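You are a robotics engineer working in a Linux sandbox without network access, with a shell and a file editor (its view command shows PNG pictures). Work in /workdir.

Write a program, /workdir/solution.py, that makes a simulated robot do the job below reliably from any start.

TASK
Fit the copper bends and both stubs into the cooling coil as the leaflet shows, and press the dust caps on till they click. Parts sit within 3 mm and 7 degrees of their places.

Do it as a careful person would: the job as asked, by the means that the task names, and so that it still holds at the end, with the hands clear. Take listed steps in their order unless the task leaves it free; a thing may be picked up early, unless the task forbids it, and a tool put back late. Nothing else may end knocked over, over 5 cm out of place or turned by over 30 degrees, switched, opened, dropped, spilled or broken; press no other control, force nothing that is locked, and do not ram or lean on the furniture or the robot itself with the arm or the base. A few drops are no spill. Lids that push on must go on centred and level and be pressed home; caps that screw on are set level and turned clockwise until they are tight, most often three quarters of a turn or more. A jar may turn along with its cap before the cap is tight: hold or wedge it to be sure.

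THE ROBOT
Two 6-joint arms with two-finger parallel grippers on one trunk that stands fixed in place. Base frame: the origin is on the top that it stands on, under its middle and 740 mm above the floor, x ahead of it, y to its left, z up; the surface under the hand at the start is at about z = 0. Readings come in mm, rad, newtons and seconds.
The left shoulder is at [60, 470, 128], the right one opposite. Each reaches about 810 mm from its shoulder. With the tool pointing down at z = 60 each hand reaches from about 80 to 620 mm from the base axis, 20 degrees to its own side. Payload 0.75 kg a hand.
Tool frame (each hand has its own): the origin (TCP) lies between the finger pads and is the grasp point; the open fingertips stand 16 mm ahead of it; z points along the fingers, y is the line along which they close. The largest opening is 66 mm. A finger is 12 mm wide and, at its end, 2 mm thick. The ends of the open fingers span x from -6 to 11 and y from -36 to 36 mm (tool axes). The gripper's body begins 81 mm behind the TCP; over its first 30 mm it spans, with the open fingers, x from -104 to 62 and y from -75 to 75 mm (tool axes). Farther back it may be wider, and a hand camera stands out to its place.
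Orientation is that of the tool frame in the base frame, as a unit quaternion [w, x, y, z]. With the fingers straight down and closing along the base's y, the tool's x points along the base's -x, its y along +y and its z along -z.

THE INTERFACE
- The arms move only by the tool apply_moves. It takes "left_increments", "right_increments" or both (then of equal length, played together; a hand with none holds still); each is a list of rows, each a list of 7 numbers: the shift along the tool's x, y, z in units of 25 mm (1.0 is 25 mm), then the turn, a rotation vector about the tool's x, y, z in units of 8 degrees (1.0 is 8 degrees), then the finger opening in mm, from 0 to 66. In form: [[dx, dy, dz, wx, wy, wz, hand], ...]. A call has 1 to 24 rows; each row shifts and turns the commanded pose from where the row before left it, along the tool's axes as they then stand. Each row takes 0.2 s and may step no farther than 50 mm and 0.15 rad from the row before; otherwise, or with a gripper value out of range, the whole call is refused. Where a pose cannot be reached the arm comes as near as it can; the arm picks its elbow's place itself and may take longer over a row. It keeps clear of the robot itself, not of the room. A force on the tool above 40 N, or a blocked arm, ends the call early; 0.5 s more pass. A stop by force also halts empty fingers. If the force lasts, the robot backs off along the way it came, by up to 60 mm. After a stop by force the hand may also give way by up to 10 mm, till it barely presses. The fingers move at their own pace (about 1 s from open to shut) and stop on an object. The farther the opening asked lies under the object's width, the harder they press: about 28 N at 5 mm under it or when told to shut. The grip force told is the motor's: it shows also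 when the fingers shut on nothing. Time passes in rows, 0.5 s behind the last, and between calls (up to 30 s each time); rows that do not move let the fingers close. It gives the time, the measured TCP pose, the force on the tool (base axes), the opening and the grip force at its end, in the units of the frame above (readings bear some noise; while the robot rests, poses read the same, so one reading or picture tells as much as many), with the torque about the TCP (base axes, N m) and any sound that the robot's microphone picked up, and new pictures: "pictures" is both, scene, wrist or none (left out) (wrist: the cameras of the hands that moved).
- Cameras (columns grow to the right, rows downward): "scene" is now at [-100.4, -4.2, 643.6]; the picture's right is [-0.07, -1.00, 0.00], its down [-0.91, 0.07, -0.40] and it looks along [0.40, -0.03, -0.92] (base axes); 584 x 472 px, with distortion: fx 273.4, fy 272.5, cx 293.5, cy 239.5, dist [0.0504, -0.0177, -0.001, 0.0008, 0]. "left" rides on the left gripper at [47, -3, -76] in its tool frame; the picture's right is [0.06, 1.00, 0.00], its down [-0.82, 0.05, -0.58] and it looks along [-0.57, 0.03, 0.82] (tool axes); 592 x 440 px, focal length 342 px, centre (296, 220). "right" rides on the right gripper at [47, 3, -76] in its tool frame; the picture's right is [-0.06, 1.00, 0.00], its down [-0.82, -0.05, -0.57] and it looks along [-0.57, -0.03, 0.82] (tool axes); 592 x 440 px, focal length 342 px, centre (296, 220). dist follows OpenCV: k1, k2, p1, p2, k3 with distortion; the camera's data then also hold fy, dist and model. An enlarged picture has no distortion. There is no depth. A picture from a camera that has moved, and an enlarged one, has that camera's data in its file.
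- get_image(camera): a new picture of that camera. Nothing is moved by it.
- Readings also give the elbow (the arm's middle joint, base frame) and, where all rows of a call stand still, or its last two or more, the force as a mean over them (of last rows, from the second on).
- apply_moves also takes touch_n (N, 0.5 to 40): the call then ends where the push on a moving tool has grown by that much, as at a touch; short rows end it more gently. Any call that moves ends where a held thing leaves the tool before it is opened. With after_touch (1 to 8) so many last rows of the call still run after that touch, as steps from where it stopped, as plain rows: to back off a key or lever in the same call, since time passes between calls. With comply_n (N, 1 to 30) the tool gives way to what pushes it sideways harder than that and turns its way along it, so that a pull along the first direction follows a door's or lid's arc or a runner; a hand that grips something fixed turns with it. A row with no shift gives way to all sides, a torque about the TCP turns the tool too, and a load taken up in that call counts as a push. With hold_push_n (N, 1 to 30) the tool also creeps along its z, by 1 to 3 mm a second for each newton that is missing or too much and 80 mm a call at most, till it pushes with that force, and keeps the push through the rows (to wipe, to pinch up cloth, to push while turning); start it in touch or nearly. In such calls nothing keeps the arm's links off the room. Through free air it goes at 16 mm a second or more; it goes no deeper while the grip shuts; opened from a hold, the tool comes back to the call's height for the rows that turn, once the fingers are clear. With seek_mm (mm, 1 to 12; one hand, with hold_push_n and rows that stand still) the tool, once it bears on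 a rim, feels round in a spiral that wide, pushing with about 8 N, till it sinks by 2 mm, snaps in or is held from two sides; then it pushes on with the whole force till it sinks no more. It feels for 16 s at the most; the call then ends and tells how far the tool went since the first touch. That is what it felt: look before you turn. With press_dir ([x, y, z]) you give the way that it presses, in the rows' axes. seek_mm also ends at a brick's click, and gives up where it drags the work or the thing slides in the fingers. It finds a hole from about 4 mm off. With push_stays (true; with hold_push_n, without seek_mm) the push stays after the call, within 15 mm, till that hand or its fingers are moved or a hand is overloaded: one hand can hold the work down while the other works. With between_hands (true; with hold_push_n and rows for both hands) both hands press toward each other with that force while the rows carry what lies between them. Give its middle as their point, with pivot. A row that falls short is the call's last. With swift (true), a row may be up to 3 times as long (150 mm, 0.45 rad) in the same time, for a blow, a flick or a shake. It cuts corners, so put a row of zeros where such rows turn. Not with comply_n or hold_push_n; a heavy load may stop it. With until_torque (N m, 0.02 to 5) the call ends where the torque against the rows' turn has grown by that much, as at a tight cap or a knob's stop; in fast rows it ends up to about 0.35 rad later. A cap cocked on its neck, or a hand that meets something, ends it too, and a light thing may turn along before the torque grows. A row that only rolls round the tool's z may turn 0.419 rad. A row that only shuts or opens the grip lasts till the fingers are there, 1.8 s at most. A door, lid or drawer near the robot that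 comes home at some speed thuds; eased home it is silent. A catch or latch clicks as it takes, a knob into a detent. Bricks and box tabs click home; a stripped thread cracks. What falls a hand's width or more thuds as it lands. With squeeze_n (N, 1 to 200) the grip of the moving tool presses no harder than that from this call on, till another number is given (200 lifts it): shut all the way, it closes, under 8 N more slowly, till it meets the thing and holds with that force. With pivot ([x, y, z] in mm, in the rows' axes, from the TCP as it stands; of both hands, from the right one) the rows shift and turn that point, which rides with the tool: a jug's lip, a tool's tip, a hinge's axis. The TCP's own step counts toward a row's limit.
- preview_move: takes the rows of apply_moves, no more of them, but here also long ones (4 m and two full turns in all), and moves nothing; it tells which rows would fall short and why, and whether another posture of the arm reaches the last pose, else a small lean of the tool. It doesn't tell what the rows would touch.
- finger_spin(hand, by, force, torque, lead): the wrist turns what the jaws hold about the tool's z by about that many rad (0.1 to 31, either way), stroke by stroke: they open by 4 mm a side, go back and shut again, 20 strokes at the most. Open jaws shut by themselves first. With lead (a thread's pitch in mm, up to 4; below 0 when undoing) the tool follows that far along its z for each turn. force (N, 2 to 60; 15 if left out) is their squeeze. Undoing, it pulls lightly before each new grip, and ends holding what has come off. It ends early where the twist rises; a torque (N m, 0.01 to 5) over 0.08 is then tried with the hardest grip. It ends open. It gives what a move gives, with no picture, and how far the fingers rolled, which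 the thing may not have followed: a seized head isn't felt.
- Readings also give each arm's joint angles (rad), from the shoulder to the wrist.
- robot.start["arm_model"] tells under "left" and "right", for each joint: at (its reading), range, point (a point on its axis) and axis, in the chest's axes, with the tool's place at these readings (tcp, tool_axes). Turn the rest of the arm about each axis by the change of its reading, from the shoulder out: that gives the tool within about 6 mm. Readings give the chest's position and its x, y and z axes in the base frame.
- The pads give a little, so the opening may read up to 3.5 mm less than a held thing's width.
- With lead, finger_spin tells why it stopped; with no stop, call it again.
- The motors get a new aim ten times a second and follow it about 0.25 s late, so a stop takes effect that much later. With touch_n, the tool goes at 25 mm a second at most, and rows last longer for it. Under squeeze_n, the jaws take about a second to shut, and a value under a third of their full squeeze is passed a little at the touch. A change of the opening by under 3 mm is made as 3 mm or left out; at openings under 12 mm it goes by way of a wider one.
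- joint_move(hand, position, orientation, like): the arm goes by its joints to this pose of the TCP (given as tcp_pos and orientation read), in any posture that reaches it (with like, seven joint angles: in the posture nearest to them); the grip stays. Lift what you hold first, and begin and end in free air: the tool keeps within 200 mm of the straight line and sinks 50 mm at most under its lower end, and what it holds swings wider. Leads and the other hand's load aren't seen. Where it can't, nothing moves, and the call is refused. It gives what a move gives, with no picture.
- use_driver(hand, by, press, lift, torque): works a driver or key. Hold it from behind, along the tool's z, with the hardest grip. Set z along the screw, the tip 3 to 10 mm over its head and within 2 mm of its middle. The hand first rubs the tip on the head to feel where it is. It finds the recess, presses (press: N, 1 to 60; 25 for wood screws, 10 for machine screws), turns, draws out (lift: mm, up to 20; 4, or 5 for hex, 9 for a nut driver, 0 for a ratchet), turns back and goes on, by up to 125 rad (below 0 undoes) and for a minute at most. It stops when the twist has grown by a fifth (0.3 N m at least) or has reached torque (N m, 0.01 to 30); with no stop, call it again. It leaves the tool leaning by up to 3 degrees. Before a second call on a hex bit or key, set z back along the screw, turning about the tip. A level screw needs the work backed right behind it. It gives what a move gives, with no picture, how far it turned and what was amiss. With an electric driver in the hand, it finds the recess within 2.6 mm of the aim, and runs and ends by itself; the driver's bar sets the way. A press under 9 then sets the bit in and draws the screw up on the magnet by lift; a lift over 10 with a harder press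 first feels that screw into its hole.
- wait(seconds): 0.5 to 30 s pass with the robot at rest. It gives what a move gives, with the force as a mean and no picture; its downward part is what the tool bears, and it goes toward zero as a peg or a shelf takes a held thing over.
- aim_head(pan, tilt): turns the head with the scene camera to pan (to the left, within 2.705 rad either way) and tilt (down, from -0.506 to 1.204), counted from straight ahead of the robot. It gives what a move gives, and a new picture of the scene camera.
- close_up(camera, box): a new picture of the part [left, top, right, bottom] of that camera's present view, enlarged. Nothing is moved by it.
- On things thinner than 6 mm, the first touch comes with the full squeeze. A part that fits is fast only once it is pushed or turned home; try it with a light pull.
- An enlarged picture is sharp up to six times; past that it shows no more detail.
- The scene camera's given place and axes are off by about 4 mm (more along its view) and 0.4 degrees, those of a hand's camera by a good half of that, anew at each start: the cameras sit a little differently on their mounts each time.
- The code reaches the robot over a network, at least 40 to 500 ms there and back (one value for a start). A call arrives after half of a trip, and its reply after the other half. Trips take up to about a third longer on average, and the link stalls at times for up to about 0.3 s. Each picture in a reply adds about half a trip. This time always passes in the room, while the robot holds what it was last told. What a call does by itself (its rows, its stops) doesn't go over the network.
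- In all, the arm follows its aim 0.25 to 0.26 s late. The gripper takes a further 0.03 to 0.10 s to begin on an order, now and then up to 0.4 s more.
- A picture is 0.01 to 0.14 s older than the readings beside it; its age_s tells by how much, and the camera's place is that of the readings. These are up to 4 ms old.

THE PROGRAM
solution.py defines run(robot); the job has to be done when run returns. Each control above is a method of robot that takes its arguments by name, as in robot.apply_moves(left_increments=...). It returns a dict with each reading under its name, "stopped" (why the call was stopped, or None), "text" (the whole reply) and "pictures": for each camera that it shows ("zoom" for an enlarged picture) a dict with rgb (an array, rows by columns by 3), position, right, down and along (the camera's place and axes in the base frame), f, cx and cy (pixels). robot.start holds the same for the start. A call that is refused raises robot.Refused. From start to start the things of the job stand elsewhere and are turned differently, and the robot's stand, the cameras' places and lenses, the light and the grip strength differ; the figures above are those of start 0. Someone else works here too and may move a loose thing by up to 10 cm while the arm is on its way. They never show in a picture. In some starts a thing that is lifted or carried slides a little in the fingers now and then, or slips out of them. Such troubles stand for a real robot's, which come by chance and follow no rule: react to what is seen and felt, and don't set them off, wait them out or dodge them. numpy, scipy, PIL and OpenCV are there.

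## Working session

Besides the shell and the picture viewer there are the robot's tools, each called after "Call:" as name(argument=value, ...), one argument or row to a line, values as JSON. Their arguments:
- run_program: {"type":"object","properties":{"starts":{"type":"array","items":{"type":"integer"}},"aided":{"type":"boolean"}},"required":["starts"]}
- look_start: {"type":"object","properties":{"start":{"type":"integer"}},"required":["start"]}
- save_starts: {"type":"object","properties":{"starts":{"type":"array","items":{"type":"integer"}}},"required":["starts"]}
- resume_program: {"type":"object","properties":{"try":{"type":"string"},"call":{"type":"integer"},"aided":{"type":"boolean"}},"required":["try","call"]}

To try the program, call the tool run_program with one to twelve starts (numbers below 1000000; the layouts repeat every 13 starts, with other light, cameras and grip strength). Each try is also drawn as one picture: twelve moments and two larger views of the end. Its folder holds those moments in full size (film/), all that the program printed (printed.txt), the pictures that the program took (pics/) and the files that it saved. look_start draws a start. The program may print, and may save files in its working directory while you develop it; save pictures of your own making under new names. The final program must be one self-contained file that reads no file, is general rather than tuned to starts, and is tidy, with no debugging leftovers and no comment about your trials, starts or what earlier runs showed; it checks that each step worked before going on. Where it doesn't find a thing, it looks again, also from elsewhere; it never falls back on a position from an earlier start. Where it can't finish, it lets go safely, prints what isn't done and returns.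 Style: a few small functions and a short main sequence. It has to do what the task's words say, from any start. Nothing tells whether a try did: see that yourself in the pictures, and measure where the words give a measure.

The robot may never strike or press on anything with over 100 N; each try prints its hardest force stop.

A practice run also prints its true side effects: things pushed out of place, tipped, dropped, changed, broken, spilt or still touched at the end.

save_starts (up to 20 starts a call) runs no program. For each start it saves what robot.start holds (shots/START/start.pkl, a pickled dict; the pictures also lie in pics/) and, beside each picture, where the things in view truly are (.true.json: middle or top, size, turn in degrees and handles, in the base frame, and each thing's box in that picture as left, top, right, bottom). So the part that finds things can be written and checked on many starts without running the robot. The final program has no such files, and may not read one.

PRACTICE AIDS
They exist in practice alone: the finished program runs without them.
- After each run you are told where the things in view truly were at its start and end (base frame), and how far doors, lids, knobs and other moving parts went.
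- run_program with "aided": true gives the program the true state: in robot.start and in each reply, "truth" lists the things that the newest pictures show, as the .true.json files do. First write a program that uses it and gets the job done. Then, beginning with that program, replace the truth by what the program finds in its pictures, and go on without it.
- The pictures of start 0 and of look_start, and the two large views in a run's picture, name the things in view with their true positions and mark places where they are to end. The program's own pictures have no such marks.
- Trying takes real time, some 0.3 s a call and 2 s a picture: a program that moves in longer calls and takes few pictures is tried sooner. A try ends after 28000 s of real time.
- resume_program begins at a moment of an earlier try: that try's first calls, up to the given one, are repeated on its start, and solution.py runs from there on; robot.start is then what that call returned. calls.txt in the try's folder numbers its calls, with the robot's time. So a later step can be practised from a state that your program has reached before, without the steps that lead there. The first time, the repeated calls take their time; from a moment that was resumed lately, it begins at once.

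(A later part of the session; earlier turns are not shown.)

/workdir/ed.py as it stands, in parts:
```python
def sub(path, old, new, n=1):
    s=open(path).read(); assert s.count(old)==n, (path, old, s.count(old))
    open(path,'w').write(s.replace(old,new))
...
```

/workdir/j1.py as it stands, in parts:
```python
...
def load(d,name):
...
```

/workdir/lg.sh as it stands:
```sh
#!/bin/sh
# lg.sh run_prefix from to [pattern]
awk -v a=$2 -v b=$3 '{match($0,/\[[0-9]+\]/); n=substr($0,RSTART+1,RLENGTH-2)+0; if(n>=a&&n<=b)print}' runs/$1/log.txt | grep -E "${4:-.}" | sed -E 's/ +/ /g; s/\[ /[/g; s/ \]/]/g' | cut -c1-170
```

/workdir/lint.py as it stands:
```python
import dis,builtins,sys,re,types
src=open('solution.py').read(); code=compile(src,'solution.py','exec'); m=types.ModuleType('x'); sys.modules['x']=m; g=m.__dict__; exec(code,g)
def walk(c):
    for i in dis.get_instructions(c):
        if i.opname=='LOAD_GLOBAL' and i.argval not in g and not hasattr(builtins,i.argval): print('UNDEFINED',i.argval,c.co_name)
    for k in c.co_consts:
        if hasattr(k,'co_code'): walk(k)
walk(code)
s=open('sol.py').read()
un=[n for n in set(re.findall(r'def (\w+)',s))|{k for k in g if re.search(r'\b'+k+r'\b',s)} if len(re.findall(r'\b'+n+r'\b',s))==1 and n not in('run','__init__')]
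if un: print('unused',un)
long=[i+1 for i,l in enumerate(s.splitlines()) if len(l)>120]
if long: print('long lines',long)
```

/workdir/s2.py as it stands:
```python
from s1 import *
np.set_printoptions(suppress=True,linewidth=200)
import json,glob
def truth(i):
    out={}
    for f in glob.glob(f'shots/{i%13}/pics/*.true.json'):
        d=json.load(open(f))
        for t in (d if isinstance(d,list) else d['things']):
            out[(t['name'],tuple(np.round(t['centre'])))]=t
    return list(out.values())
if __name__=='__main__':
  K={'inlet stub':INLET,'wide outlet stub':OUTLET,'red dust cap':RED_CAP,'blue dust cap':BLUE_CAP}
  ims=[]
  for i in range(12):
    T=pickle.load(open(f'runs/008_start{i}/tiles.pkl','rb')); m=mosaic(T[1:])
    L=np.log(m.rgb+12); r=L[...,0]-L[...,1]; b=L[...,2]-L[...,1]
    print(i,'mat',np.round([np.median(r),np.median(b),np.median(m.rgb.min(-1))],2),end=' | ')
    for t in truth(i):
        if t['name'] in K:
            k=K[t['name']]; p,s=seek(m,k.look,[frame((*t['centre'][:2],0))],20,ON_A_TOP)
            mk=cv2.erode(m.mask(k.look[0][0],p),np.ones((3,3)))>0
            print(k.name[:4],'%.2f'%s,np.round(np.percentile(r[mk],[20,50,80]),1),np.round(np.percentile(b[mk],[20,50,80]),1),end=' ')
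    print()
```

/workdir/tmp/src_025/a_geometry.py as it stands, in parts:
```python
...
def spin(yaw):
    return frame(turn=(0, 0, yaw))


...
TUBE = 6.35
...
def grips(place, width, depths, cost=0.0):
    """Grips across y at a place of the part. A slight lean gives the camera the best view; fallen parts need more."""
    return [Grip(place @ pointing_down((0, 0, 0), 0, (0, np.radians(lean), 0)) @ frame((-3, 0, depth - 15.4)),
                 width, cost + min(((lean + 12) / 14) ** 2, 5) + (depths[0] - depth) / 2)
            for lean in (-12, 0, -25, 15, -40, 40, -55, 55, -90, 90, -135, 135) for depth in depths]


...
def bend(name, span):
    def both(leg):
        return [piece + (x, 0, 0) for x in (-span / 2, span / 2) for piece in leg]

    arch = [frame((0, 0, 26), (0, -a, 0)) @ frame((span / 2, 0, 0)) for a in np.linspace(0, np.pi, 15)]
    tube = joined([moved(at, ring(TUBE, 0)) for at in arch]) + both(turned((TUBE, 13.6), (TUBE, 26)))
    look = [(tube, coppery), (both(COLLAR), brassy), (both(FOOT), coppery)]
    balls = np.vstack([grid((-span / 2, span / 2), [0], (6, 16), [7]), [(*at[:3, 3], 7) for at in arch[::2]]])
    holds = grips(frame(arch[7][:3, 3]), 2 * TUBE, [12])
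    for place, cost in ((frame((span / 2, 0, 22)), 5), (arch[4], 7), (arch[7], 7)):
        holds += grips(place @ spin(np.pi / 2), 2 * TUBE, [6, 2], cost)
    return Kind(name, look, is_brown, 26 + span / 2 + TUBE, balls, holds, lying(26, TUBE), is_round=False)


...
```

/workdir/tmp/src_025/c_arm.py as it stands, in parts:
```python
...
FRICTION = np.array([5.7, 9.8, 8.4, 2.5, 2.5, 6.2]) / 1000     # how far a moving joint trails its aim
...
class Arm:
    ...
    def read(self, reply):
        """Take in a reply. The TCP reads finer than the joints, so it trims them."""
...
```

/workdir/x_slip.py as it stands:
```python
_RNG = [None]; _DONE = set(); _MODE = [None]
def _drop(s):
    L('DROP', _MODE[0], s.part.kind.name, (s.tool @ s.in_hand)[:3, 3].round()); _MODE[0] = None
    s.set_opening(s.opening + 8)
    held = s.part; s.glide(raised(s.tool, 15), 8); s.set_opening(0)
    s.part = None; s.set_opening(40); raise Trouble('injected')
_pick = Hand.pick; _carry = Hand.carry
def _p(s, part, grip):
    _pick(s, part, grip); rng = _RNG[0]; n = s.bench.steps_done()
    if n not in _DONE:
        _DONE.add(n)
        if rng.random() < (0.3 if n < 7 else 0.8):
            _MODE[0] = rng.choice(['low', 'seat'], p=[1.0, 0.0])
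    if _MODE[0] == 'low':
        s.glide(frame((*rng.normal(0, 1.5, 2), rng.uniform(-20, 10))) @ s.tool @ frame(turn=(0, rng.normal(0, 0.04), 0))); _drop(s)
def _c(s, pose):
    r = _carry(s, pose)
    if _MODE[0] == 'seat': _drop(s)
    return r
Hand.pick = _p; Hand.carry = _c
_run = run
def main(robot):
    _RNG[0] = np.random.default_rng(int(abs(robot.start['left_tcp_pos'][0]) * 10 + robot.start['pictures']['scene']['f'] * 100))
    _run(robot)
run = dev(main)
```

```bash
cd /workdir && cat src/c_arm.py src/d_bench.py
```

```text
# ---------------------------------------------------------------- the arms

UPPER_ARM, FOREARM, HAND = np.array([59.55, 0, 300]), 300, 199.75
JOINT_RANGE = np.array([(-2.9, 2.9), (-1.7, 1.19), (0.5, 3.0), (-2.9, 2.9), (0.2, 2.17), (-3.0, 3.0)])
FRICTION = np.array([5.7, 9.8, 8.4, 2.5, 2.5, 6.2]) / 1000     # how far a moving joint trails its aim
STIFFNESS = np.array([200, 200, 200, 100, 100, 100]) * 1000     # N mm per rad
CAMERA_MOUNT = {"left": frame((47, -2.8, -75.6), np.radians((-28.05, -26.47, 83.68))),
                "right": frame((47, 2.8, -75.6), np.radians((-26.85, -28.55, 90.26)))}
# An arm's errors: 6 joint offsets, 3 sags, the base's 6 and the camera mount's 6.
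ERROR_SIZES = np.r_[0.015, 0.015, 0.015, 0.04, 0.04, 0.05, [0.01] * 3,
                    6, 6, 1, 0.001, 0.001, 0.01, 0.5, 0.1, 0.7, [0.004] * 3]
HAND_BALLS = np.vstack([grid((-14, 14), (-58, -29, 0, 29, 58), [-98], [24]),
                        grid((-85, -55), (-14, 14), (-100, -125), [26]),
                        grid([48], [0], (-86, -100), [20]),
                        grid([0], [0], (-135, -170, -205), [45])])
FINGER_BALLS = np.array([(2.5 + x * (5 + 0.3 * back - r), r, 15.4 - back, r + 0.06 * back)
                         for back, r in ((1, 1), (5, 1.8), (10, 2.8), (17, 4), (27, 6), (40, 9), (58, 13), (80, 16))
                         for x in (-1, 0, 1.3)])


class Arm:
    """One arm. Joint vectors are as the motors read them; poses are where the tool truly is."""

    def __init__(self, robot, name):
        self.robot, self.name = robot, name
        self.side = 1 if name == "left" else -1
        self.shoulder = np.array([60, 470 * self.side, 128])
        self.mount = CAMERA_MOUNT[name]
        self.errors = np.zeros(len(ERROR_SIZES))
        self.lens = View(robot.start["pictures"][name])
        self.clicked = False
        self.read(robot.start)
        self.aim, self.droop = self.joints, np.zeros(6)
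        level = self.solve(pointing_down(self.tool[:3, 3], np.pi), -0.2)
        if level is not None and abs(level - self.joints).max() < 0.08:
            self.droop = level - self.joints
        self.asked_opening = 66
        self.part = self.in_hand = None     # what it holds, and the pose of that in the tool's frame

    # -- kinematics

    def chain(self, angles, point=(0, 0, 0)):
        """For a flawless arm: the tool's pose, the joints' places, and the Jacobian of a point of the tool."""
        links = (self.shoulder, (0, 0, 0), UPPER_ARM, (0, 0, FOREARM), (0, 0, 0), (0, 0, HAND))
        roll, pitch = np.array([0, 0, -self.side]), np.array([0, 1, 0])
        pose, places, axes = np.eye(4), [], []
        for link, axis, angle in zip(links, (roll, pitch, pitch, roll, pitch, roll), angles):
            pose = pose @ frame(link, axis * angle)
            places.append(pose[:3, 3])
            axes.append(pose[:3, :3] @ axis)
        return pose, np.array(places), np.cross(axes, moved(pose, point) - places).T

    @staticmethod
    def joint_errors(joints, errors):
        upper, fore, hand = np.sin(np.cumsum(joints[[1, 2, 4]]) + (0.2, 0, 0))
        sag = errors[6:9] * (upper + fore, fore, hand)
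        return errors[:6] + (0, sag[0], sag[1], 0, sag[2], 0)

    def tool_at(self, joints, errors=None):
        errors = self.errors if errors is None else errors
        return frame(errors[9:12], errors[12:15]) @ self.chain(joints + self.joint_errors(joints, errors))[0]

    def camera_at(self, joints, errors):
        return self.tool_at(joints, errors) @ frame(errors[15:18]) @ self.mount @ frame(turn=errors[18:])

    @property
    def tool(self):
        return self.tool_at(self.joints)

    def solve(self, tool, spare=0.1):
        """The joints that bring the tool to a pose, or None where they have not that much range to spare."""
        tool = inv(frame(self.errors[9:12], self.errors[12:15])) @ tool
        wrist = tool[:3, 3] - HAND * tool[:3, 2] - self.shoulder
        upper, crook = norm(UPPER_ARM), np.arctan2(UPPER_ARM[0], UPPER_ARM[2])
        elbow = np.arccos(np.clip((wrist @ wrist - upper ** 2 - FOREARM ** 2) / (2 * upper * FOREARM), -1, 1))
        lift = np.arctan2(norm(wrist[:2]), wrist[2]) - np.arctan2(np.sin(elbow), upper / FOREARM + np.cos(elbow))
        heading = np.arctan2(wrist[1], wrist[0])
        rest = (spin(heading) @ frame(turn=(0, lift + elbow, 0)))[:3, :3].T @ tool[:3, :3]
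        angles = np.array([-self.side * heading, lift - crook, elbow + crook,
                           -self.side * np.arctan2(rest[1, 2], rest[0, 2]), np.arccos(np.clip(rest[2, 2], -1, 1)),
                           -self.side * np.arctan2(rest[2, 1], -rest[2, 0])])
        joints = angles
        for _ in range(3):
            joints = angles - self.joint_errors(joints, self.errors)
        return joints if np.all((JOINT_RANGE.T - joints) * [[-1], [1]] > spare) else None

    def balls(self, joints, opening):
        """The bulk of the hand and the forearm."""
        pose, places, _ = self.chain(joints + self.joint_errors(joints, self.errors))
        finger = FINGER_BALLS + (0, opening / 2, 0, 0)
        hand = moved(pose, np.vstack([finger, finger * (1, -1, 1, 1), HAND_BALLS]))
        forearm = np.c_[np.linspace(places[2], places[3], 7), np.full(7, 45)]
        return moved(frame(self.errors[9:12], self.errors[12:15]), np.vstack([hand, forearm]))

    # -- moving

    def read(self, reply):
        """Take in a reply. The TCP reads finer than the joints, so it trims them."""
        joints = np.delete(reply[self.name + "_joint angles"], 2)
        pose, _, rates = self.chain(joints)
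        miss = reply[self.name + "_tcp_pos"] - pose[:3, 3]
        self.joints = joints + rates.T @ np.linalg.solve(rates @ rates.T + 1e4 * np.eye(3), miss)
        self.opening = reply[self.name + "_opening"]
        if self.opening < 5:
            self.part = None
        self.clicked |= any(sound in str(reply.get("heard")) for sound in ("snap", "click"))

    def rows(self, start, stop):
        """The rows from one joint aim to the next, each with the aim that it reaches."""
        shift, turn = twist(inv(self.chain(start + self.droop)[0]) @ self.chain(stop + self.droop)[0]).reshape(2, 3)
        if norm(shift) < 48 and norm(turn) < 0.145:
            return [(np.r_[shift / 25, turn / np.radians(8), self.asked_opening].tolist(), stop)]
        return self.rows(start, (start + stop) / 2) + self.rows((start + stop) / 2, stop)

    def play(self, aims):
        """Send joint aims, one a row."""
        steps = [step for start, stop in zip([self.aim, *aims], aims) for step in self.rows(start, stop)]
        for first in range(0, len(steps), 24):
            rows, reached = zip(*steps[first:first + 24])
            held = self.part
            reply = self.robot.apply_moves(**{self.name + "_increments": list(rows)})
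            self.read(reply)
            stop = "out of reach" if "out of reach" in reply["text"] else reply["stopped"]
            self.aim = self.joints - self.droop if stop else np.array(reached[-1])
            if self.part is not held:
                raise Trouble(f"the {held.kind.name} has slipped out of the fingers")
            if stop:
                raise Trouble(f"the {self.name} arm was stopped: {stop}")

    def trim(self, heading):
        """After a move through free air, work out from the joints how far they droop under their commands."""
        aim = self.aim + 0.35 * (abs(heading) >= 1) * (self.joints + FRICTION * heading - self.aim)
        aim = np.clip(aim, self.joints - FRICTION - 0.004, self.joints + FRICTION + 0.004)
        self.aim, self.droop = aim, self.droop + self.aim - aim

    def swing(self, goal):
        """Make a long move by the joints, easing off at both ends."""
        poses = [self.chain(joints)[0] for joints in np.linspace(self.aim, goal, 11)]
        steps = np.array([twist(inv(a) @ b) for a, b in zip(poses, poses[1:])])
        rows = 10 * max(norm(steps[:, :3], axis=1).max() / 26, norm(steps[:, 3:], axis=1).max() / 0.088)
        self.play([self.aim + (goal - self.aim) * share for share in eased(rows)] + [goal])
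        self.trim(np.zeros(6))

    def glide(self, tool, stride=3.0, free=True):
        """Make a straight move of about stride mm a row, leading each joint by its friction."""
        start = self.tool
        shift, turn = twist(inv(start) @ tool).reshape(2, 3)
        shares = eased(max(norm(shift) / stride, norm(turn) / 0.04))
        path = [self.solve(start @ frame(shift * share, turn * share), 0) for share in shares]
        if any(joints is None for joints in path):
            raise Trouble(f"the way leads out of the {self.name} arm's reach")
        rates = np.diff([self.joints, *path], axis=0) / np.diff([0, *shares])[:, None]
        headings = np.clip(rates / 0.003, -1, 1)
        aims = path + FRICTION * headings
        self.play([*aims, aims[-1]])
        if free:
            self.trim(headings[-1])

    def resting_aim(self):
        """An aim under which the first three joints creep on less."""
        return np.r_[(self.aim + self.joints)[:3] / 2, self.aim[3:]]

    def settle(self, tool, within, point=(0, 0, 0)):
        """Glide to a pose, then nudge the first three joints till a point of the tool's frame is true."""
        self.glide(tool)
        for _ in range(8):
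            rates = self.chain(self.joints, point)[2][:, :3]
            turns = np.linalg.solve(rates, moved(tool, point) - moved(self.tool, point))
            turns = np.r_[turns * (abs(turns) * norm(rates * [[1], [1], [0.3]], axis=0) > within), 0, 0, 0]
            if not turns.any():
                return
            lead = np.sign(turns) * np.maximum((self.aim - self.joints) * np.sign(turns), 0.6 * FRICTION)
            self.play([np.where(turns, self.joints + turns + lead, self.resting_aim())] * 2)

    def dip(self, depth):
        """Lower the tool by the shoulder alone, which disturbs it least sideways."""
        turn = -depth / self.chain(self.joints)[2][2, 1] + FRICTION[1]
        aims = np.tile(self.resting_aim(), (5, 1))
        aims[:, 1] = self.joints[1] + turn * np.array((0.4, 0.6, 0.8, 1, 1))
        self.play(aims)

    def push(self, tool, point, most):
        """Press down with a point of the tool, harder and harder till something clicks, steering against drift."""
        steer = np.zeros(6)
        for force in range(6, most + 1, 3):
            sunk = (moved(self.tool, point) - moved(tool, point))[2]
            true = self.solve(raised(tool, sunk), 0)
            if self.clicked or true is None or sunk < -12:
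                return
            steer += 0.7 * (true - self.joints)
            twists = -force * self.chain(self.joints, point)[2][2] / STIFFNESS
            aim = true + steer + twists + FRICTION * np.clip(twists / 0.02, -1, 1)
            self.play([(self.aim + aim) / 2] + [aim] * 3)

    def relax(self):
        self.play([self.joints] * 2)

    def set_opening(self, opening):
        rows = int(abs(opening - self.opening) / 12) + 3
        self.asked_opening = min(opening, 66)
        self.play([self.aim] * rows)

    # -- seeing

    def view(self, points=None, margin=0):
        """A picture from the hand: all of it, or a close-up of these points with so many mm round them."""
        self.lens.pose = self.camera_at(self.joints, self.errors)
        if points is None:
            return View(self.robot.get_image(camera=self.name)["pictures"][self.name], self.lens.pose)
        box = self.lens.box_round(points, margin * self.lens.scale(points).mean(), 3)
        return View(self.robot.close_up(camera=self.name, box=box)["pictures"]["zoom"], self.lens.pose)

    def hide_hand(self, view):
        view.hide(fingers(FINGER_HULL, self.opening), self.tool)
        if self.part:
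            view.hide(self.part.kind.shape, self.tool @ self.in_hand, 4)
        return view

    def find_mount(self):
        """Learn from the fingers in the picture where the camera sits on the hand. Tells whether that worked."""
        view = self.view()
        view.pose = self.mount
        view.hidden[300:] = view.hidden[:, :30] = view.hidden[:, -30:] = 255
        view.hidden[205:, :130] = view.hidden[205:, -130:] = 255
        look, slack = [(fingers(FINGER_END, self.opening), dark)], (3, 3, 5, 2e-4, 2e-4, 0.002)
        pose, support = best(fit(view, look, np.eye(4), slack, view.pose, (25, 20, 12, 8, 5, 3), frame(ahead))
                             for ahead in np.outer((0, 5, -5), view.pose[:3, 2]))
        if support > 0.85:
            self.mount = inv(pose) @ self.mount
        return support > 0.85

    def learn_errors(self, sightings):
        """Fit the arm's errors to pairs of joints and true camera poses."""
        ahead = frame((0, 0, 150))

        def misses(scaled):
            poses = [inv(self.camera_at(joints, scaled * ERROR_SIZES) @ ahead) @ camera @ ahead
                     for joints, camera in sightings]
            return np.concatenate([twist(pose) / np.repeat((0.5, 0.004), 3) for pose in poses])

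        scaled, unit = self.errors / ERROR_SIZES, np.eye(len(ERROR_SIZES))
        for _ in range(2):
            miss = misses(scaled)
            rates = np.stack([(misses(scaled + d * 1e-3) - miss) * 1e3 for d in unit], 1)
            weights = np.ones(len(miss))
            for _ in range(15):
                weighted = rates.T * weights
                step = -np.linalg.solve(weighted @ rates + unit, weighted @ miss + scaled)
                weights = np.repeat(1 / (1 + ((miss + rates @ step).reshape(-1, 6) ** 2).sum(1) / 20), 6)
            scaled = scaled + step
        self.errors = scaled * ERROR_SIZES
        return np.count_nonzero(weights[::6] > 0.3)


# ---------------------------------------------------------------- what stands where

def plan_view(robot, pan=0.0):
    """The bench seen straight down from the head, pieced together from close-ups."""
    lens = View(robot.aim_head(pan=pan, tilt=1.2)["pictures"]["scene"])
    eye, scale = lens.pose[:3, 3], 1.25
    blank = {"rgb": np.zeros((1100, 1460, 3)), "f": scale * eye[2], "cx": 730, "cy": scale * (700 - eye[0])}
    plan = View(blank, pointing_down(eye, -np.pi / 2))
    ground = plan.point_at(np.indices(plan.size).T, 0)
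    for x, y in product((-30, 260, 550), (-390, 390, 0)):
        box = lens.box_round(grid((x - 145, x + 145), (y - 195, y + 195), [0]), 4, 6)
        tile = View(robot.close_up(camera="scene", box=box)["pictures"]["zoom"])
        pixels = tile.project(ground)
        inside = ((pixels > 2) & (pixels < tile.size - 3)).all(2)
        plan.rgb[inside] = sample(tile.rgb, pixels)[inside]
    return plan.balanced()


def find_coil(view, hints):
    """The coil's pose, starting from hints and from the red and the blue disc that lie side by side on it."""
    reds, blues = ([view.point_at(np.array(cv2.minEnclosingCircle(border)[0]), PLATE_TOP) * (1, 1, 0)
                    for border in patches(view, colour, 150, 2000, 3)] for colour in (is_red, is_blue))
    gap = BLUE_ROW[0] - RED_ROW[0]
    guesses = [frame(red, (0, 0, bearing(blue - red) - bearing(gap) + turn)) @ frame(-RED_ROW[0])
               for red, blue in product(reds, blues) if abs(norm(blue - red) - norm(gap)) < 12
               for turn in np.linspace(-0.24, 0.24, 13)]
    pose, support = seek(view, COIL, guesses + hints, 15, (10, 10, 8, 0.007, 0.007, 0.1))
    return pose if support > 0.5 else None


def find_leaflet(view):
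    """The leaflet's pose, from a long side of a white patch that may be its lower edge."""
    guesses = []
    for border in patches(view, is_white, 8000, 400000, 9):
        corners = view.point_at(cv2.approxPolyDP(cv2.convexHull(border), 6, True)[:, 0], 5) * (1, 1, 0)
        for a, b in zip(corners, np.roll(corners, -1, 0)):
            if 120 < norm(b - a) < 450:
                guesses += [frame(end, (0, 0, bearing(b - a) - np.pi / 2)) @ frame((0, y, 0))
                            for end, y in ((a, 210), (b, -210))]
    pose, support = seek(view, LEAFLET, guesses, 15, ON_A_TOP)
    return pose if support > 0.5 else None


def find_blocks(view):
    for border in patches(view, is_brown, 11000, 26000, 31):
        (x, y), (across, along), degrees = cv2.minAreaRect(view.point_at(border, 12)[:, :2].astype(np.float32))
        yaw = np.radians(degrees + 90 * (across > along))
        pose, support = seek(view, BLOCK, [frame((x, y, 0), (0, 0, yaw + d)) for d in (-0.1, 0, 0.1)], 15, ON_A_TOP)
        if support + overlap(view, BLOCK, pose, border) > 1.4:
            yield pose


def find_standing(view, slot, kinds):
    """The part that stands in a slot, in a list, or an empty one."""
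    kind, pose, support = best((kind, *fit(view, Part(kind, slot).look, slot, (1, 1, 0.5, 0.01, 0.01, 0.02),
                                           reaches=(4, 3, 3))) for kind in kinds)
    return [Part(kind, pose)] if support > 0.65 else []


def find_upright(view, border, kind):
    """The pose of a part upright on the bench that explains a patch best, and a score up to 2."""
    foot = view.point_at(border.mean(0), kind.height / 2) * (1, 1, 0)
    guesses = [frame(foot, (0, 0, yaw)) for yaw in np.arange(0, 1 if kind.is_round else np.pi, 0.35)]
    pose, support = seek(view, kind.look, guesses, 25 * view.scale(foot), ON_A_TOP)
    return pose, support + overlap(view, kind.look, pose, border)


@dataclass(eq=False)
class Part:
    kind: Kind
    pose: np.ndarray
    fitted: bool = False

    @property
    def look(self):
        """Without the feet, if they are in holes."""
        in_holes = self.pose[2, 2] > 0.9 and self.pose[2, 3] > BLOCK_FLOOR / 2
        return self.kind.look[:-1] if in_holes and not self.kind.is_cap else self.kind.look


class Bench:
    """Everything that is not in a hand."""

    # The robot's own post, trunk and turrets are balls, and its base plates are boxes (pose, half sizes).
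    ROBOT_BALLS = np.vstack([np.linspace((0, 0, 0, 56), (-230, 0, 420, 40), 14),
                             np.linspace((5, 0, 60, 35), (-60, 0, 330, 10), 12),
                             grid([60], (-470, 470), (40, 120), [85])])
    ROBOT_BOXES = [(frame((60, y, 0), (0, 0, yaw)), (102, 42, 25))
                   for y in (-470, 470) for yaw in np.arange(4) * np.pi / 4]

    def __init__(self):
        self.coil = self.leaflet = None
        self.blocks, self.parts = [], []
        self.doubts = []    # places where a part may not stand as it seems to from afar
        self.height_error = 0.0

    def open_steps(self):
        """The steps still to do, with their seats in the base frame."""
        return [(kind, self.coil @ seat) for kind, seat in STEPS[self.steps_done():]]

    def steps_done(self):
        return sum(part.fitted for part in self.parts)

    def missing(self):
        return list((KIT - Counter(part.kind for part in self.parts)).elements())

    def boxes(self):
        boxes = [(self.coil @ frame((0, 0, 50)), (172, 48, 50)), (self.coil, (190, 58, 4))]
        boxes += [(block @ frame((0, 0, 9.5)), (42, 90, 9.5)) for block in self.blocks]
        if self.leaflet is not None:
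            boxes.append((self.leaflet @ frame((74, 0, 135), (0, 0.517, 0)) @ frame((4, 0, 0)), (6, 212, 154)))
            boxes.append((self.leaflet @ frame((170, 0, 132)), (24, 212, 132)))
        return boxes

    def clearance(self, balls, ignore=()):
        """The smallest gap between these balls and anything. The well known bench top's gap counts sixfold."""
        sockets = np.c_[np.vstack([RED_ROW, BLUE_ROW]) + (0, 0, SOCKET_TOP - 8), np.full(16, 11)]
        others = np.vstack([self.ROBOT_BALLS, moved(self.coil, sockets)]
                           + [moved(part.pose, part.kind.balls) for part in self.parts if part not in ignore])
        gaps = [distances(balls[:, :3], others)]
        gaps += [norm(np.maximum(abs((balls[:, :3] - pose[:3, 3]) @ pose[:3, :3]) - half, 0), axis=1)
                 for pose, half in self.boxes() + self.ROBOT_BOXES]
        return min((np.min(gaps, 0) - balls[:, 3]).min(), 6 * (balls[:, 2] - balls[:, 3]).min())

    def survey(self, view):
        """Find everything afresh in a plan view. Returns places that need a closer look."""
        self.place_coil(view)
        view.pose = raised(view.pose, -self.height_error)
        self.leaflet = find_leaflet(view)
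        self.blocks = list(find_blocks(view))
        self.parts = [part for part in self.parts if part.fitted]
        for block, slot in product(self.blocks, BLOCK_SLOTS):
            self.admit(find_standing(view, block @ slot, (NARROW, WIDE)))
        seen_too_often = Counter(part.kind for part in self.parts) - KIT
        self.parts = [part for part in self.parts if part.fitted or part.kind not in seen_too_often]
        for kind, seat in self.open_steps()[:1]:
            if kind in self.missing():
                self.admit(find_standing(view, seat, [kind]))
        return self.spot(view)

    def place_coil(self, view):
        """The coil stands level on the bench, which tells the error of the head camera's height."""
        seen = find_coil(view, [] if self.coil is None else [raised(self.coil, self.height_error)])
        if seen is None:
            raise Trouble("the coil is not in sight")
        coil = frame(moved(seen, (0, 0, PLATE_TOP)) * (1, 1, 0), (0, 0, bearing(seen[:, 0])))
        if self.coil is None:
            self.coil, self.height_error = coil, seen[2, 3]
        elif abs(moved(coil, RED_ROW) - moved(self.coil, RED_ROW)).max() > 2.5:
            for part in self.parts:
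                part.pose = coil @ inv(self.coil) @ part.pose
            self.coil = coil

    def unexplained(self, view):
        """A copy of a view with all that is known hidden, but for the coil's plate and the blocks, painted green."""
        view = deepcopy(view)
        boxes = [grown(view.mask([grid(*[(-1, 1)] * 3) * half], pose), 2) for pose, half in self.boxes()]
        view.hidden |= (boxes[0] | boxes[1]) & ~view.mask(PLATE, self.coil)
        for wood in boxes[2:2 + len(self.blocks)]:
            if wood.any():
                view.rgb[wood > 0] *= (125, 150, 130) / (np.median(view.rgb[wood > 0], 0) + 1)
        for leaflet in boxes[2 + len(self.blocks):]:
            view.hidden |= leaflet
        for look, pose in [(COIL[:3], self.coil)] + [(part.look, part.pose) for part in self.parts]:
            view.hide(whole(look), pose, 3)
        return view

    def admit(self, parts):
        """Take in parts that seem to stand upright, except where that is in doubt."""
        self.parts += [part for part in parts if all(norm(part.pose[:3, 3] - at) > 15 for at in self.doubts)]

    def spot(self, view):
        """Take in the missing stubs and caps that stand upright. Returns the places of what may be other parts."""
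        def lead_over_rivals(finding):
            kind, place, _, score = finding
            return score - best(rival for rival in findings if rival[0] is not kind and rival[1] == place)[-1]

        view = self.unexplained(view)
        borders = {kind: patches(view, kind.colour, 120, 4500) for kind in self.missing()}
        view.hide(PLATE, self.coil)
        findings = ranked((kind, self.place_of(view, border), *find_upright(view, border, kind))
                          for kind in borders for border in borders[kind])
        explained = []
        for kind, place, pose, score in sorted(findings, key=lead_over_rivals, reverse=True):
            if score > 1.45 and kind.is_round and kind in self.missing() and place not in explained:
                self.admit([Part(kind, pose)])
                explained += [] if kind in self.missing() else [place]
        places = [place for kind, place, _, _ in findings if kind in self.missing() and place not in explained]
        return [place for place in places if distances([place], self.ROBOT_BALLS)[0] > 10]

    def place_of(self, view, border):
        """Where the line of sight to a patch first comes near something known."""
        ray = (view.point_at(border.mean(0), z) for z in range(190, 0, -4))
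        return next((tuple(point) for point in ray if point[2] < 12 or self.clearance(np.c_[[point], [8]]) < 0))

    def identify(self, views, kind, place):
        """The pose of a part that lies anyhow near a place, and its support in these views."""
        rests = [self.unexplained(view) for view in views]
        marks = [coloured(rest, kind.colour, 11, 5) for rest in rests]
        evidence = [np.float32(np.where(mark, 1, np.where(rest.hidden, -0.1, -1))) for mark, rest in zip(marks, rests)]
        middle = frame((0, 0, kind.height / 2))

        def likeliest(turns):
            return ranked(cover(views, evidence, kind.shape, frame(place) @ turn @ inv(middle)) for turn in turns)[:12]

        def refined(pose):
            look = Part(kind, pose).look
            pose = fit(views, look, pose, (5, 5, 5, 0.2, 0.2, 0.2), pose @ middle, (16, 12, 10, 8, 8))[0]
            supports = [fit(view, look, pose, (1, 1, 1, 0.01, 0.01, 0.01), reaches=(6, 4, 3))[1] for view in views]
            shares = [cv2.mean(mark, view.mask(whole(look), pose))[0] for view, mark in zip(views, marks)]
            return pose, np.mean(supports) * min(1, 3 * np.mean(shares))

        level = [likeliest(spin(yaw) @ frame(turn=(tilt, 0, 0)) for yaw in np.arange(0, 6.28, 0.2))[:3]
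                 for tilt in (0, np.pi / 2, np.pi)]
        tumbles = Rotation.from_quat(np.random.default_rng(0).normal(size=(300 if kind.is_round else 1000, 4)))
        tumbled = likeliest(frame(turn=turn) for turn in tumbles.as_rotvec())
        pose, score = best(refined(pose) for pose, _ in sum(level, tumbled))
        gap = min(moved(pose, np.vstack(kind.shape))[:, 2].min() - (0, BLOCK_TOP, PLATE_TOP), key=abs)
        return raised(pose, -gap if abs(gap) < 4 else 0), score
```

```bash
cd /workdir && ./lg.sh 025_start43 0 600 "PICK|RAISED|set_opening 0|STOPPED" | cut -c1-200 | tail -40
```

```text
[76] PICK left narrow bend [270. 367. 8.] up 1.0 cost 0.0 width 12.7 cpu 27
 [88] set_opening 0 -> 11.6
[110] PICK left narrow bend [356. 336. 8.] up 1.0 cost 0.0 width 12.7 cpu 30
 [124] set_opening 0 -> 11.6
[146] PICK right narrow bend [193. -249. 8.] up 1.0 cost 0.0 width 12.7 cpu 32
 [167] set_opening 0 -> 11.2
[192] PICK left narrow bend [227. 383. 8.] up 1.0 cost 0.0 width 12.7 cpu 35
 [206] set_opening 0 -> 11.6
[229] PICK left narrow bend [313. 352. 8.] up 1.0 cost 0.0 width 12.7 cpu 37
 [240] set_opening 0 -> 11.6
[268] PICK right narrow bend [237. -237. 8.] up 1.0 cost 0.0 width 12.7 cpu 40
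 [282] set_opening 0 -> 11.6
[306] PICK right wide bend [281. -224. 8.] up 1.0 cost 0.0 width 12.7 cpu 43
 [316] set_opening 0 -> 11.6
[323] set_opening RAISED Trouble('the wide bend has slipped out of the fingers')
[352] PICK right wide bend [195. -164. 8.] up -0.0 cost 14.0 width 12.7 cpu 63
 [363] set_opening 0 -> 14.9
[363] pick RAISED Trouble('the fingers did not close on the wide bend')
[392] PICK right wide bend [202. -168. 8.] up 0.0 cost 14.0 width 12.7 cpu 83
 [408] STOPPED stopped in row 2 (right hand): the force on the tool passed its limit at 40 N (the readings are from after the stop); the commanded pose is now the measure
 [408] settle RAISED Trouble('the right arm was stopped: stopped in row 2 (right hand): the force on the tool passed its limit at 40 N (the readings are from after the st
[408] pick RAISED Trouble('the right arm was stopped: stopped in row 2 (right hand): the force on the tool passed its limit at 40 N (the readings are from after the stop)
[437] PICK right wide bend [202. -168. 8.] up -0.0 cost 14.0 width 12.7 cpu 102
 [448] set_opening 0 -> 14.9
[448] pick RAISED Trouble('the fingers did not close on the wide bend')
[478] PICK right wide bend [206. -169. 8.] up -0.0 cost 14.0 width 12.7 cpu 121
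 [495] set_opening 0 -> 14.9
[495] pick RAISED Trouble('the fingers did not close on the wide bend')
```

```bash
cd /workdir && cat j1.py | head -30; python3 - <<'E'
import pickle, numpy as np
np.set_printoptions(precision=1, suppress=True, linewidth=200)
c = pickle.load(open('runs/025_start43/calls.pkl','rb'))
print(type(c), len(c), type(c[0]))
for i in range(398, 410):
    x = c[i]
    print(i, [type(v) for v in x] if i==398 else '')
    r = [v for v in x if isinstance(v, dict) and 'right_tcp_pos' in v]
    if r:
        r = r[0]
        print('  ', np.array(r['right_tcp_pos']), np.array(r['right_force']))
E
```

```text
from sol import *
import pickle,sys
np.set_printoptions(precision=1,suppress=True,linewidth=220,floatmode='fixed',sign=' ')
def load(d,name):
    C,S=pickle.load(open(d+'/calls.pkl','rb'))
    class R: start=dict(S,pictures=pickle.load(open('shots/0/start.pkl','rb'))['pictures'])
    a=Arm(R,name); T=a.chain(a.joints)[0]; out=[]
    for i,(n,k,r) in enumerate(C):
        qs=[]
        for row in k.get(name+'_increments',[]):
            T=T@frame(np.array(row[:3])*25,np.radians(row[3:6])*8); qs.append(a.solve(T,-1))
        if name+'_tcp_pos' in r:
            a.read(r); T=a.chain(a.joints)[0] if n=='joint_move' and k['hand']==name else T; out.append((i+1,n,qs,a.solve(T,-1),a.joints,r))
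    return a,out
if __name__=='__main__':
    a,out=load(sys.argv[1],sys.argv[2]); f=lambda v:' '.join('%6.1f'%x for x in np.clip(v*1e3,-999,999))
    for p,o in zip(out,out[1:]):
        if int(sys.argv[3])<=o[0]<=int(sys.argv[4]): print('%3d %2d'%(o[0],len(o[2])),'dcmd',f(o[3]-p[3]),'| dq',f(o[4]-p[4]),'| cmd-q',f(o[3]-o[4]))
<class 'tuple'> 2 <class 'list'>Traceback (most recent call last):
  File "<stdin>", line 6, in <module>
IndexError: tuple index out of range
```

```bash
cd /workdir && OMP_NUM_THREADS=1 python3 j1.py runs/025_start43 right 399 409; python3 - <<'E'
import pickle, numpy as np
np.set_printoptions(precision=1, suppress=True, linewidth=200)
C,S = pickle.load(open('runs/025_start43/calls.pkl','rb'))
for i in range(398, 410):
    n,k,r = C[i]
    if 'right_tcp_pos' in r: print(i+1, np.array(r['right_tcp_pos']), np.array(r['right_force']))
E
```

```text
399 11 dcmd   43.5   75.4    3.5   41.9  -53.1  -23.8 | dq   38.0   67.0   -0.1   37.8  -53.9  -23.0 | cmd-q    7.0    9.1   -2.0   -1.4   -1.8    6.9
401  2 dcmd   -6.8   13.0  -13.7  -15.4   22.1   24.8 | dq   -3.9    9.9  -12.7   -6.8   22.3   21.0 | cmd-q    4.1   12.1   -3.1  -10.0   -1.9   10.7
402  2 dcmd    2.8    8.3   -6.1    0.2   -0.2   -0.3 | dq   -0.0    1.3   -2.7   -3.1    2.1    4.0 | cmd-q    6.9   19.2   -6.6   -6.7   -4.2    6.5
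403  2 dcmd    3.1    7.8   -5.4    0.2   -0.2   -0.3 | dq   -0.4    0.8   -0.6    0.1    0.2    0.0 | cmd-q   10.4   26.3  -11.4   -6.5   -4.5    6.2
404  2 dcmd    3.5    7.1   -4.9    0.2   -0.2   -0.2 | dq   -2.3    6.1   -8.6   -5.0   11.9    2.0 | cmd-q   16.2   27.3   -7.6   -1.3  -16.6    4.0
405  2 dcmd    3.9    6.1   -3.4    0.2   -0.1   -0.2 | dq   -0.3    0.7   -0.8   -0.4    0.2    1.0 | cmd-q   20.5   32.7  -10.2   -0.7  -17.0    2.8
406  2 dcmd    4.3    5.5   -2.8    0.2   -0.1   -0.2 | dq   -0.6    3.5   -6.0   -6.9    6.6    0.0 | cmd-q   25.3   34.7   -7.0    6.4  -23.6    2.6
407  2 dcmd    5.1    4.6   -1.9    0.2   -0.1   -0.2 | dq   -0.1    0.0   -0.1   -0.0   -0.1    0.0 | cmd-q   30.6   39.2   -8.8    6.6  -23.6    2.4
408  2 dcmd    5.3    4.5   -1.8    0.2   -0.1   -0.2 | dq    0.2    1.1   -2.4    1.2    5.3   -3.0 | cmd-q   35.6   42.7   -8.3    5.6  -29.0    5.2
409 10 dcmd    9.8 -245.0 -146.1 -159.9  261.2  314.0 | dq    4.9 -224.0 -151.6 -153.2  262.3  314.0 | cmd-q   40.5   21.6   -2.7   -1.0  -30.1    5.1
399 [ 247.7 -156.3   12. ] [-0.3 -2.6  3.8]
401 [ 247.6 -156.2   11.8] [-4.4 -4.2  3.5]
402 [ 247.9 -156.1   11.8] [-4.2 -8.3  7.6]
403 [ 248.1 -156.1   11.7] [ -5.8 -11.1  12.8]
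404 [ 248.6 -155.9   11.6] [ -7.2 -13.4  15.3]
405 [ 248.8 -155.9   11.5] [ -5.2 -16.8  18.8]
406 [ 249.3 -155.9   11.4] [ -9.3 -20.9  23.3]
407 [ 249.4 -155.9   11.4] [ -4.7 -21.8  26.6]
408 [ 248.9 -155.4   11.9] [0.4 1.  1.4]
409 [ 253.4 -149.8  125.7] [-0.4  0.2 -4.8]
410 [ 287.8 -495.2  293.2] [ 1.4  1.7 -4.7]
```

```bash
cd /workdir && diff -r src tmp/src_025 && echo same; cat ed.py; cat build.sh
```

```text
same
def sub(path, old, new, n=1):
    s=open(path).read(); assert s.count(old)==n, (path, old, s.count(old))
    open(path,'w').write(s.replace(old,new))
def between(path, a, b, new):
    s=open(path).read(); assert s.count(a)==1,(a,s.count(a)); i=s.index(a); j=s.index(b,i+1) if b else len(s)
    open(path,'w').write(s[:i]+new+s[j:])
A,B,C,D,E,F=['src/%s.py'%n for n in 'a_geometry b_vision c_arm d_bench e_hand f_job'.split()]
#!/bin/sh
cd /workdir; cat src/*.py "$@" > solution.py; python3 -c "import ast;ast.parse(open('solution.py').read())"; cat src/*.py > sol.py
python3 lint.py
```

```bash
cd /workdir && cat > j4.py <<'E'
from j1 import *
import glob
allv=[]
for d in sorted(glob.glob('runs/021_start*'))+sorted(glob.glob('runs/023_start*')):
    for name in ('left','right'):
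        a,out=load(d,name)
        out=[o for o in out if len(o[2]) and o[3] is not None]
        lag=np.array([o[3]-o[4] for o in out])[:,:3]
        v=[]
        for i,o in enumerate(out[:-1]):
            if len(o[2])==2 and len(out[i+1][2])==2:
                base=np.median(lag[max(0,i-15):i+15],0)
                v.append(abs(lag[i]-base))
        if v:
            allv+=v
            print(d[-7:],name,len(v),np.max(v,0)*1e3)
print(np.percentile(allv,[50,90,99],axis=0)*1e3)
E
OMP_NUM_THREADS=1 python3 j4.py
```

```text
start52 left 43 [  9.8  22.8  12.9]
start52 right 34 [  9.2  22.8  11.1]
start53 left 26 [ 15.9  32.2  18.5]
start53 right 48 [ 12.9  19.3  19.5]
start54 left 41 [  9.2  15.3  12.9]
start54 right 32 [ 22.0  24.4  13.8]
start55 left 34 [  9.4  21.9  35.3]
start55 right 25 [  9.0  17.7  14.5]
start57 left 48 [ 11.5  17.9  12.9]
start57 right 25 [  5.6  16.6  16.3]
start58 left 73 [ 16.8  18.9  16.3]
start58 right 38 [  8.7  16.2  15.5]
start59 left 32 [  7.5  14.4  16.1]
start59 right 30 [  9.5  24.5  13.8]
start60 left 46 [ 11.3  26.3  14.7]
start60 right 37 [  7.3  20.5  11.7]
start61 left 56 [ 13.7  21.3  15.4]
start61 right 51 [ 15.4  25.7  16.8]
start62 left 47 [ 10.1  21.8  13.1]
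start62 right 23 [  7.5  20.8  12.5]
start63 left 49 [  9.9  19.0  20.3]
start63 right 33 [  5.3  22.1  13.4]
start56 left 32 [ 10.3  28.3  35.7]
start56 right 44 [  8.7  24.8  12.0]
start61 left 48 [ 15.3  19.1  16.9]
start61 right 39 [ 12.7  17.8  16.7]
start62 left 42 [ 15.0  16.4  14.0]
start62 right 41 [  7.8  18.6  14.8]
[[  3.0   3.9   5.5]
 [  7.5  13.8  11.5]
 [ 13.2  23.5  18.1]]
```

```bash
cd /workdir && grep -n "lead = " src/c_arm.py; grep -n "holds +=" src/a_geometry.py; python3 - <<'E'
from ed import *
s=open(C).read()
old="lead = np.sign(turns) * np.maximum((self.aim - self.joints) * np.sign(turns), 0.6 * FRICTION)"
if old in s:
    sub(C, old, "lead = np.sign(turns) * np.clip((self.aim - self.joints) * np.sign(turns), 0.6 * FRICTION, FRICTION + 0.015)")
old="holds += grips(place @ spin(np.pi / 2), 2 * TUBE, [6, 2], cost)"
if old in open(A).read():
    sub(A, old, "holds += grips(place @ spin(np.pi / 2), 2 * TUBE + 2, [6, 2], cost)")
E
./build.sh && OMP_NUM_THREADS=1 timeout 500 python3 p1.py | tail -15; ./build.sh dev.py x_slip.py
```

```text
172:            lead = np.sign(turns) * np.maximum((self.aim - self.joints) * np.sign(turns), 0.6 * FRICTION)
229:        holds += grips(place @ spin(np.pi / 2), 2 * TUBE, [6, 2], cost)
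```

```bash
cd /workdir; grep -n "lead = " src/c_arm.py; grep -n "holds +=" src/a_geometry.py; cat p1.py | head -40; cat lint.py; tail -5 solution.py
```

```text
172:            lead = np.sign(turns) * np.clip((self.aim - self.joints) * np.sign(turns), 0.6 * FRICTION, FRICTION + 0.015)
229:        holds += grips(place @ spin(np.pi / 2), 2 * TUBE + 2, [6, 2], cost)
# offline planning check on true layouts
from s2 import *
import sol,time
KN={'inlet stub':INLET,'wide outlet stub':OUTLET,'red dust cap':RED_CAP,'blue dust cap':BLUE_CAP,'narrow coil bend':NARROW,'wide coil bend':WIDE}
def world(i):
    class R: start=pickle.load(open(f'shots/{i}/start.pkl','rb'))
    job=Job(R); b=job.bench; T=truth(i)
    if i==1: T=[t for t in T if t['name'] not in('finned cooling coil','red dust cap')]+[dict(name='finned cooling coil',centre=[227,-24,0],yaw=90),dict(name='red dust cap',centre=[337,-4,9],yaw=0)]
    for t in T:
        P=frame((*t['centre'][:2],0),(0,0,np.radians(t.get('yaw',0))))
        if t['name'] in KN: b.parts.append(Part(KN[t['name']],raised(P,8*('bend' in t['name']))))
        elif 'cooling' in t['name']: b.coil=P
        elif 'block' in t['name']: b.blocks.append(P@spin(np.pi/2))
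        elif 'leaflet' in t['name']: b.leaflet=P@spin(np.pi/2)@frame((-97,0,0))
    for h in job.hands: h.joints=h.aim=h.home; h.droop*=0
    return job
rows=[0]
def play(s,aims):
    s.aim=np.array(aims[-1]); s.joints=np.clip(s.joints,s.aim-FRICTION,s.aim+FRICTION); s.opening=s.asked_opening or s.w; rows[0]+=len(aims)+3
Arm.play=play
Hand.sight=lambda *a,**k:None; Hand.inspect=lambda *a:None; Hand.sight_seat=lambda s,seat:seat; Hand.press=lambda *a:True
Hand.press_home=lambda s,p:setattr(p,'fitted',True); Hand.lower=lambda *a:True
op=Hand.pick
def pick(s,part,grip):
    s.w=grip.width; print(' %s:%s/%.0f'%(s.name[0],part.kind.name[:3],np.degrees(np.arcsin(grip.tool[2,0]))),end='x'*(grip.width>40)); op(s,part,grip)
Hand.pick=pick
osd=Hand.set_down
def sd(s,spot): print('>%d,%d'%tuple(spot[:2,3]),end=''); osd(s,spot)
Hand.set_down=sd
if __name__=='__main__':
  for i in range(13):
    job=world(i); t0=time.time(); rows[0]=0; print(i,end='')
    try:
        job.fit_all()
    except Trouble as e: print(' TROUBLE',e,end='')
    print(' %.0fs sim %.0fs'%(time.time()-t0,rows[0]*.2))
import dis,builtins,sys,re,types
src=open('solution.py').read(); code=compile(src,'solution.py','exec'); m=types.ModuleType('x'); sys.modules['x']=m; g=m.__dict__; exec(code,g)
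def walk(c):
    for i in dis.get_instructions(c):
        if i.opname=='LOAD_GLOBAL' and i.argval not in g and not hasattr(builtins,i.argval): print('UNDEFINED',i.argval,c.co_name)
    for k in c.co_consts:
        if hasattr(k,'co_code'): walk(k)
walk(code)
s=open('sol.py').read()
un=[n for n in set(re.findall(r'def (\w+)',s))|{k for k in g if re.search(r'\b'+k+r'\b',s)} if len(re.findall(r'\b'+n+r'\b',s))==1 and n not in('run','__init__')]
if un: print('unused',un)
long=[i+1 for i,l in enumerate(s.splitlines()) if len(l)>120]
if long: print('long lines',long)
_run = run
def main(robot):
    _RNG[0] = np.random.default_rng(int(abs(robot.start['left_tcp_pos'][0]) * 10 + robot.start['pictures']['scene']['f'] * 100))
    _run(robot)
run = dev(main)
```

```bash
cd /workdir && ps aux --sort=-%cpu | head -5; OMP_NUM_THREADS=1 timeout 200 python3 -u p1.py 2>&1 | cut -c1-250
```

```text
USER       PID %CPU %MEM    VSZ   RSS TTY      STAT START   TIME COMMAND
root         1  0.4  0.3  66060 13636 ?        S<Ll 09:59   2:54 /process_api --firecracker-init --addr 0.0.0.0:2024 --max-ws-buffer-size 32768 --block-local-connections --log-vsock-port 5002 --control-vsock-port 5001 --listen-vsock-port 2024 --tcp-readiness-only --auth-required
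root        15  0.0  0.0      0     0 ?        I    09:59   0:04 [rcu_preempt]
0 l:nar/-12 l:nar/-12 r:nar/0 l:nar/-12 l:nar/-12 r:nar/0 r:wid/-12 r:inl/-25 r:out/-25 r:red/0>260,-60 l:red/-12 r:blu/-25 33s sim 421s
1 r:nar/-12 r:nar/-12 l:nar/-12 r:nar/-12 r:nar/-12 l:nar/-12 l:wid/-12 l:inl/-12>80,-120 r:inl/-12 r:out/-25 r:red/-25 l:blu/-12>380,0 r:blu/-12 45s sim 470s
2 l:nar/-12 l:nar/-12 r:nar/-12 l:nar/-12 l:nar/-12 r:nar/-12 r:wid/-12 l:inl/-12 r:out/-12>80,120 l:out/-12 r:red/-12>360,0 l:red/-12 r:blu/-12>360,0 l:blu/-12 51s sim 523s
3 l:nar/-12 l:nar/-12 r:nar/-12 l:nar/-12 l:nar/-12 r:nar/-12 r:wid/-12 l:inl/-25 l:out/-12 r:red/-12>360,0 l:red/-12 r:blu/-12>360,0 l:blu/-12 48s sim 469s
4 l:nar/-12 l:nar/-12 r:nar/-12 l:nar/-12 l:nar/-12 r:nar/-12 r:wid/-12 r:inl/-12>80,-120 l:inl/-12 l:out/-25
```

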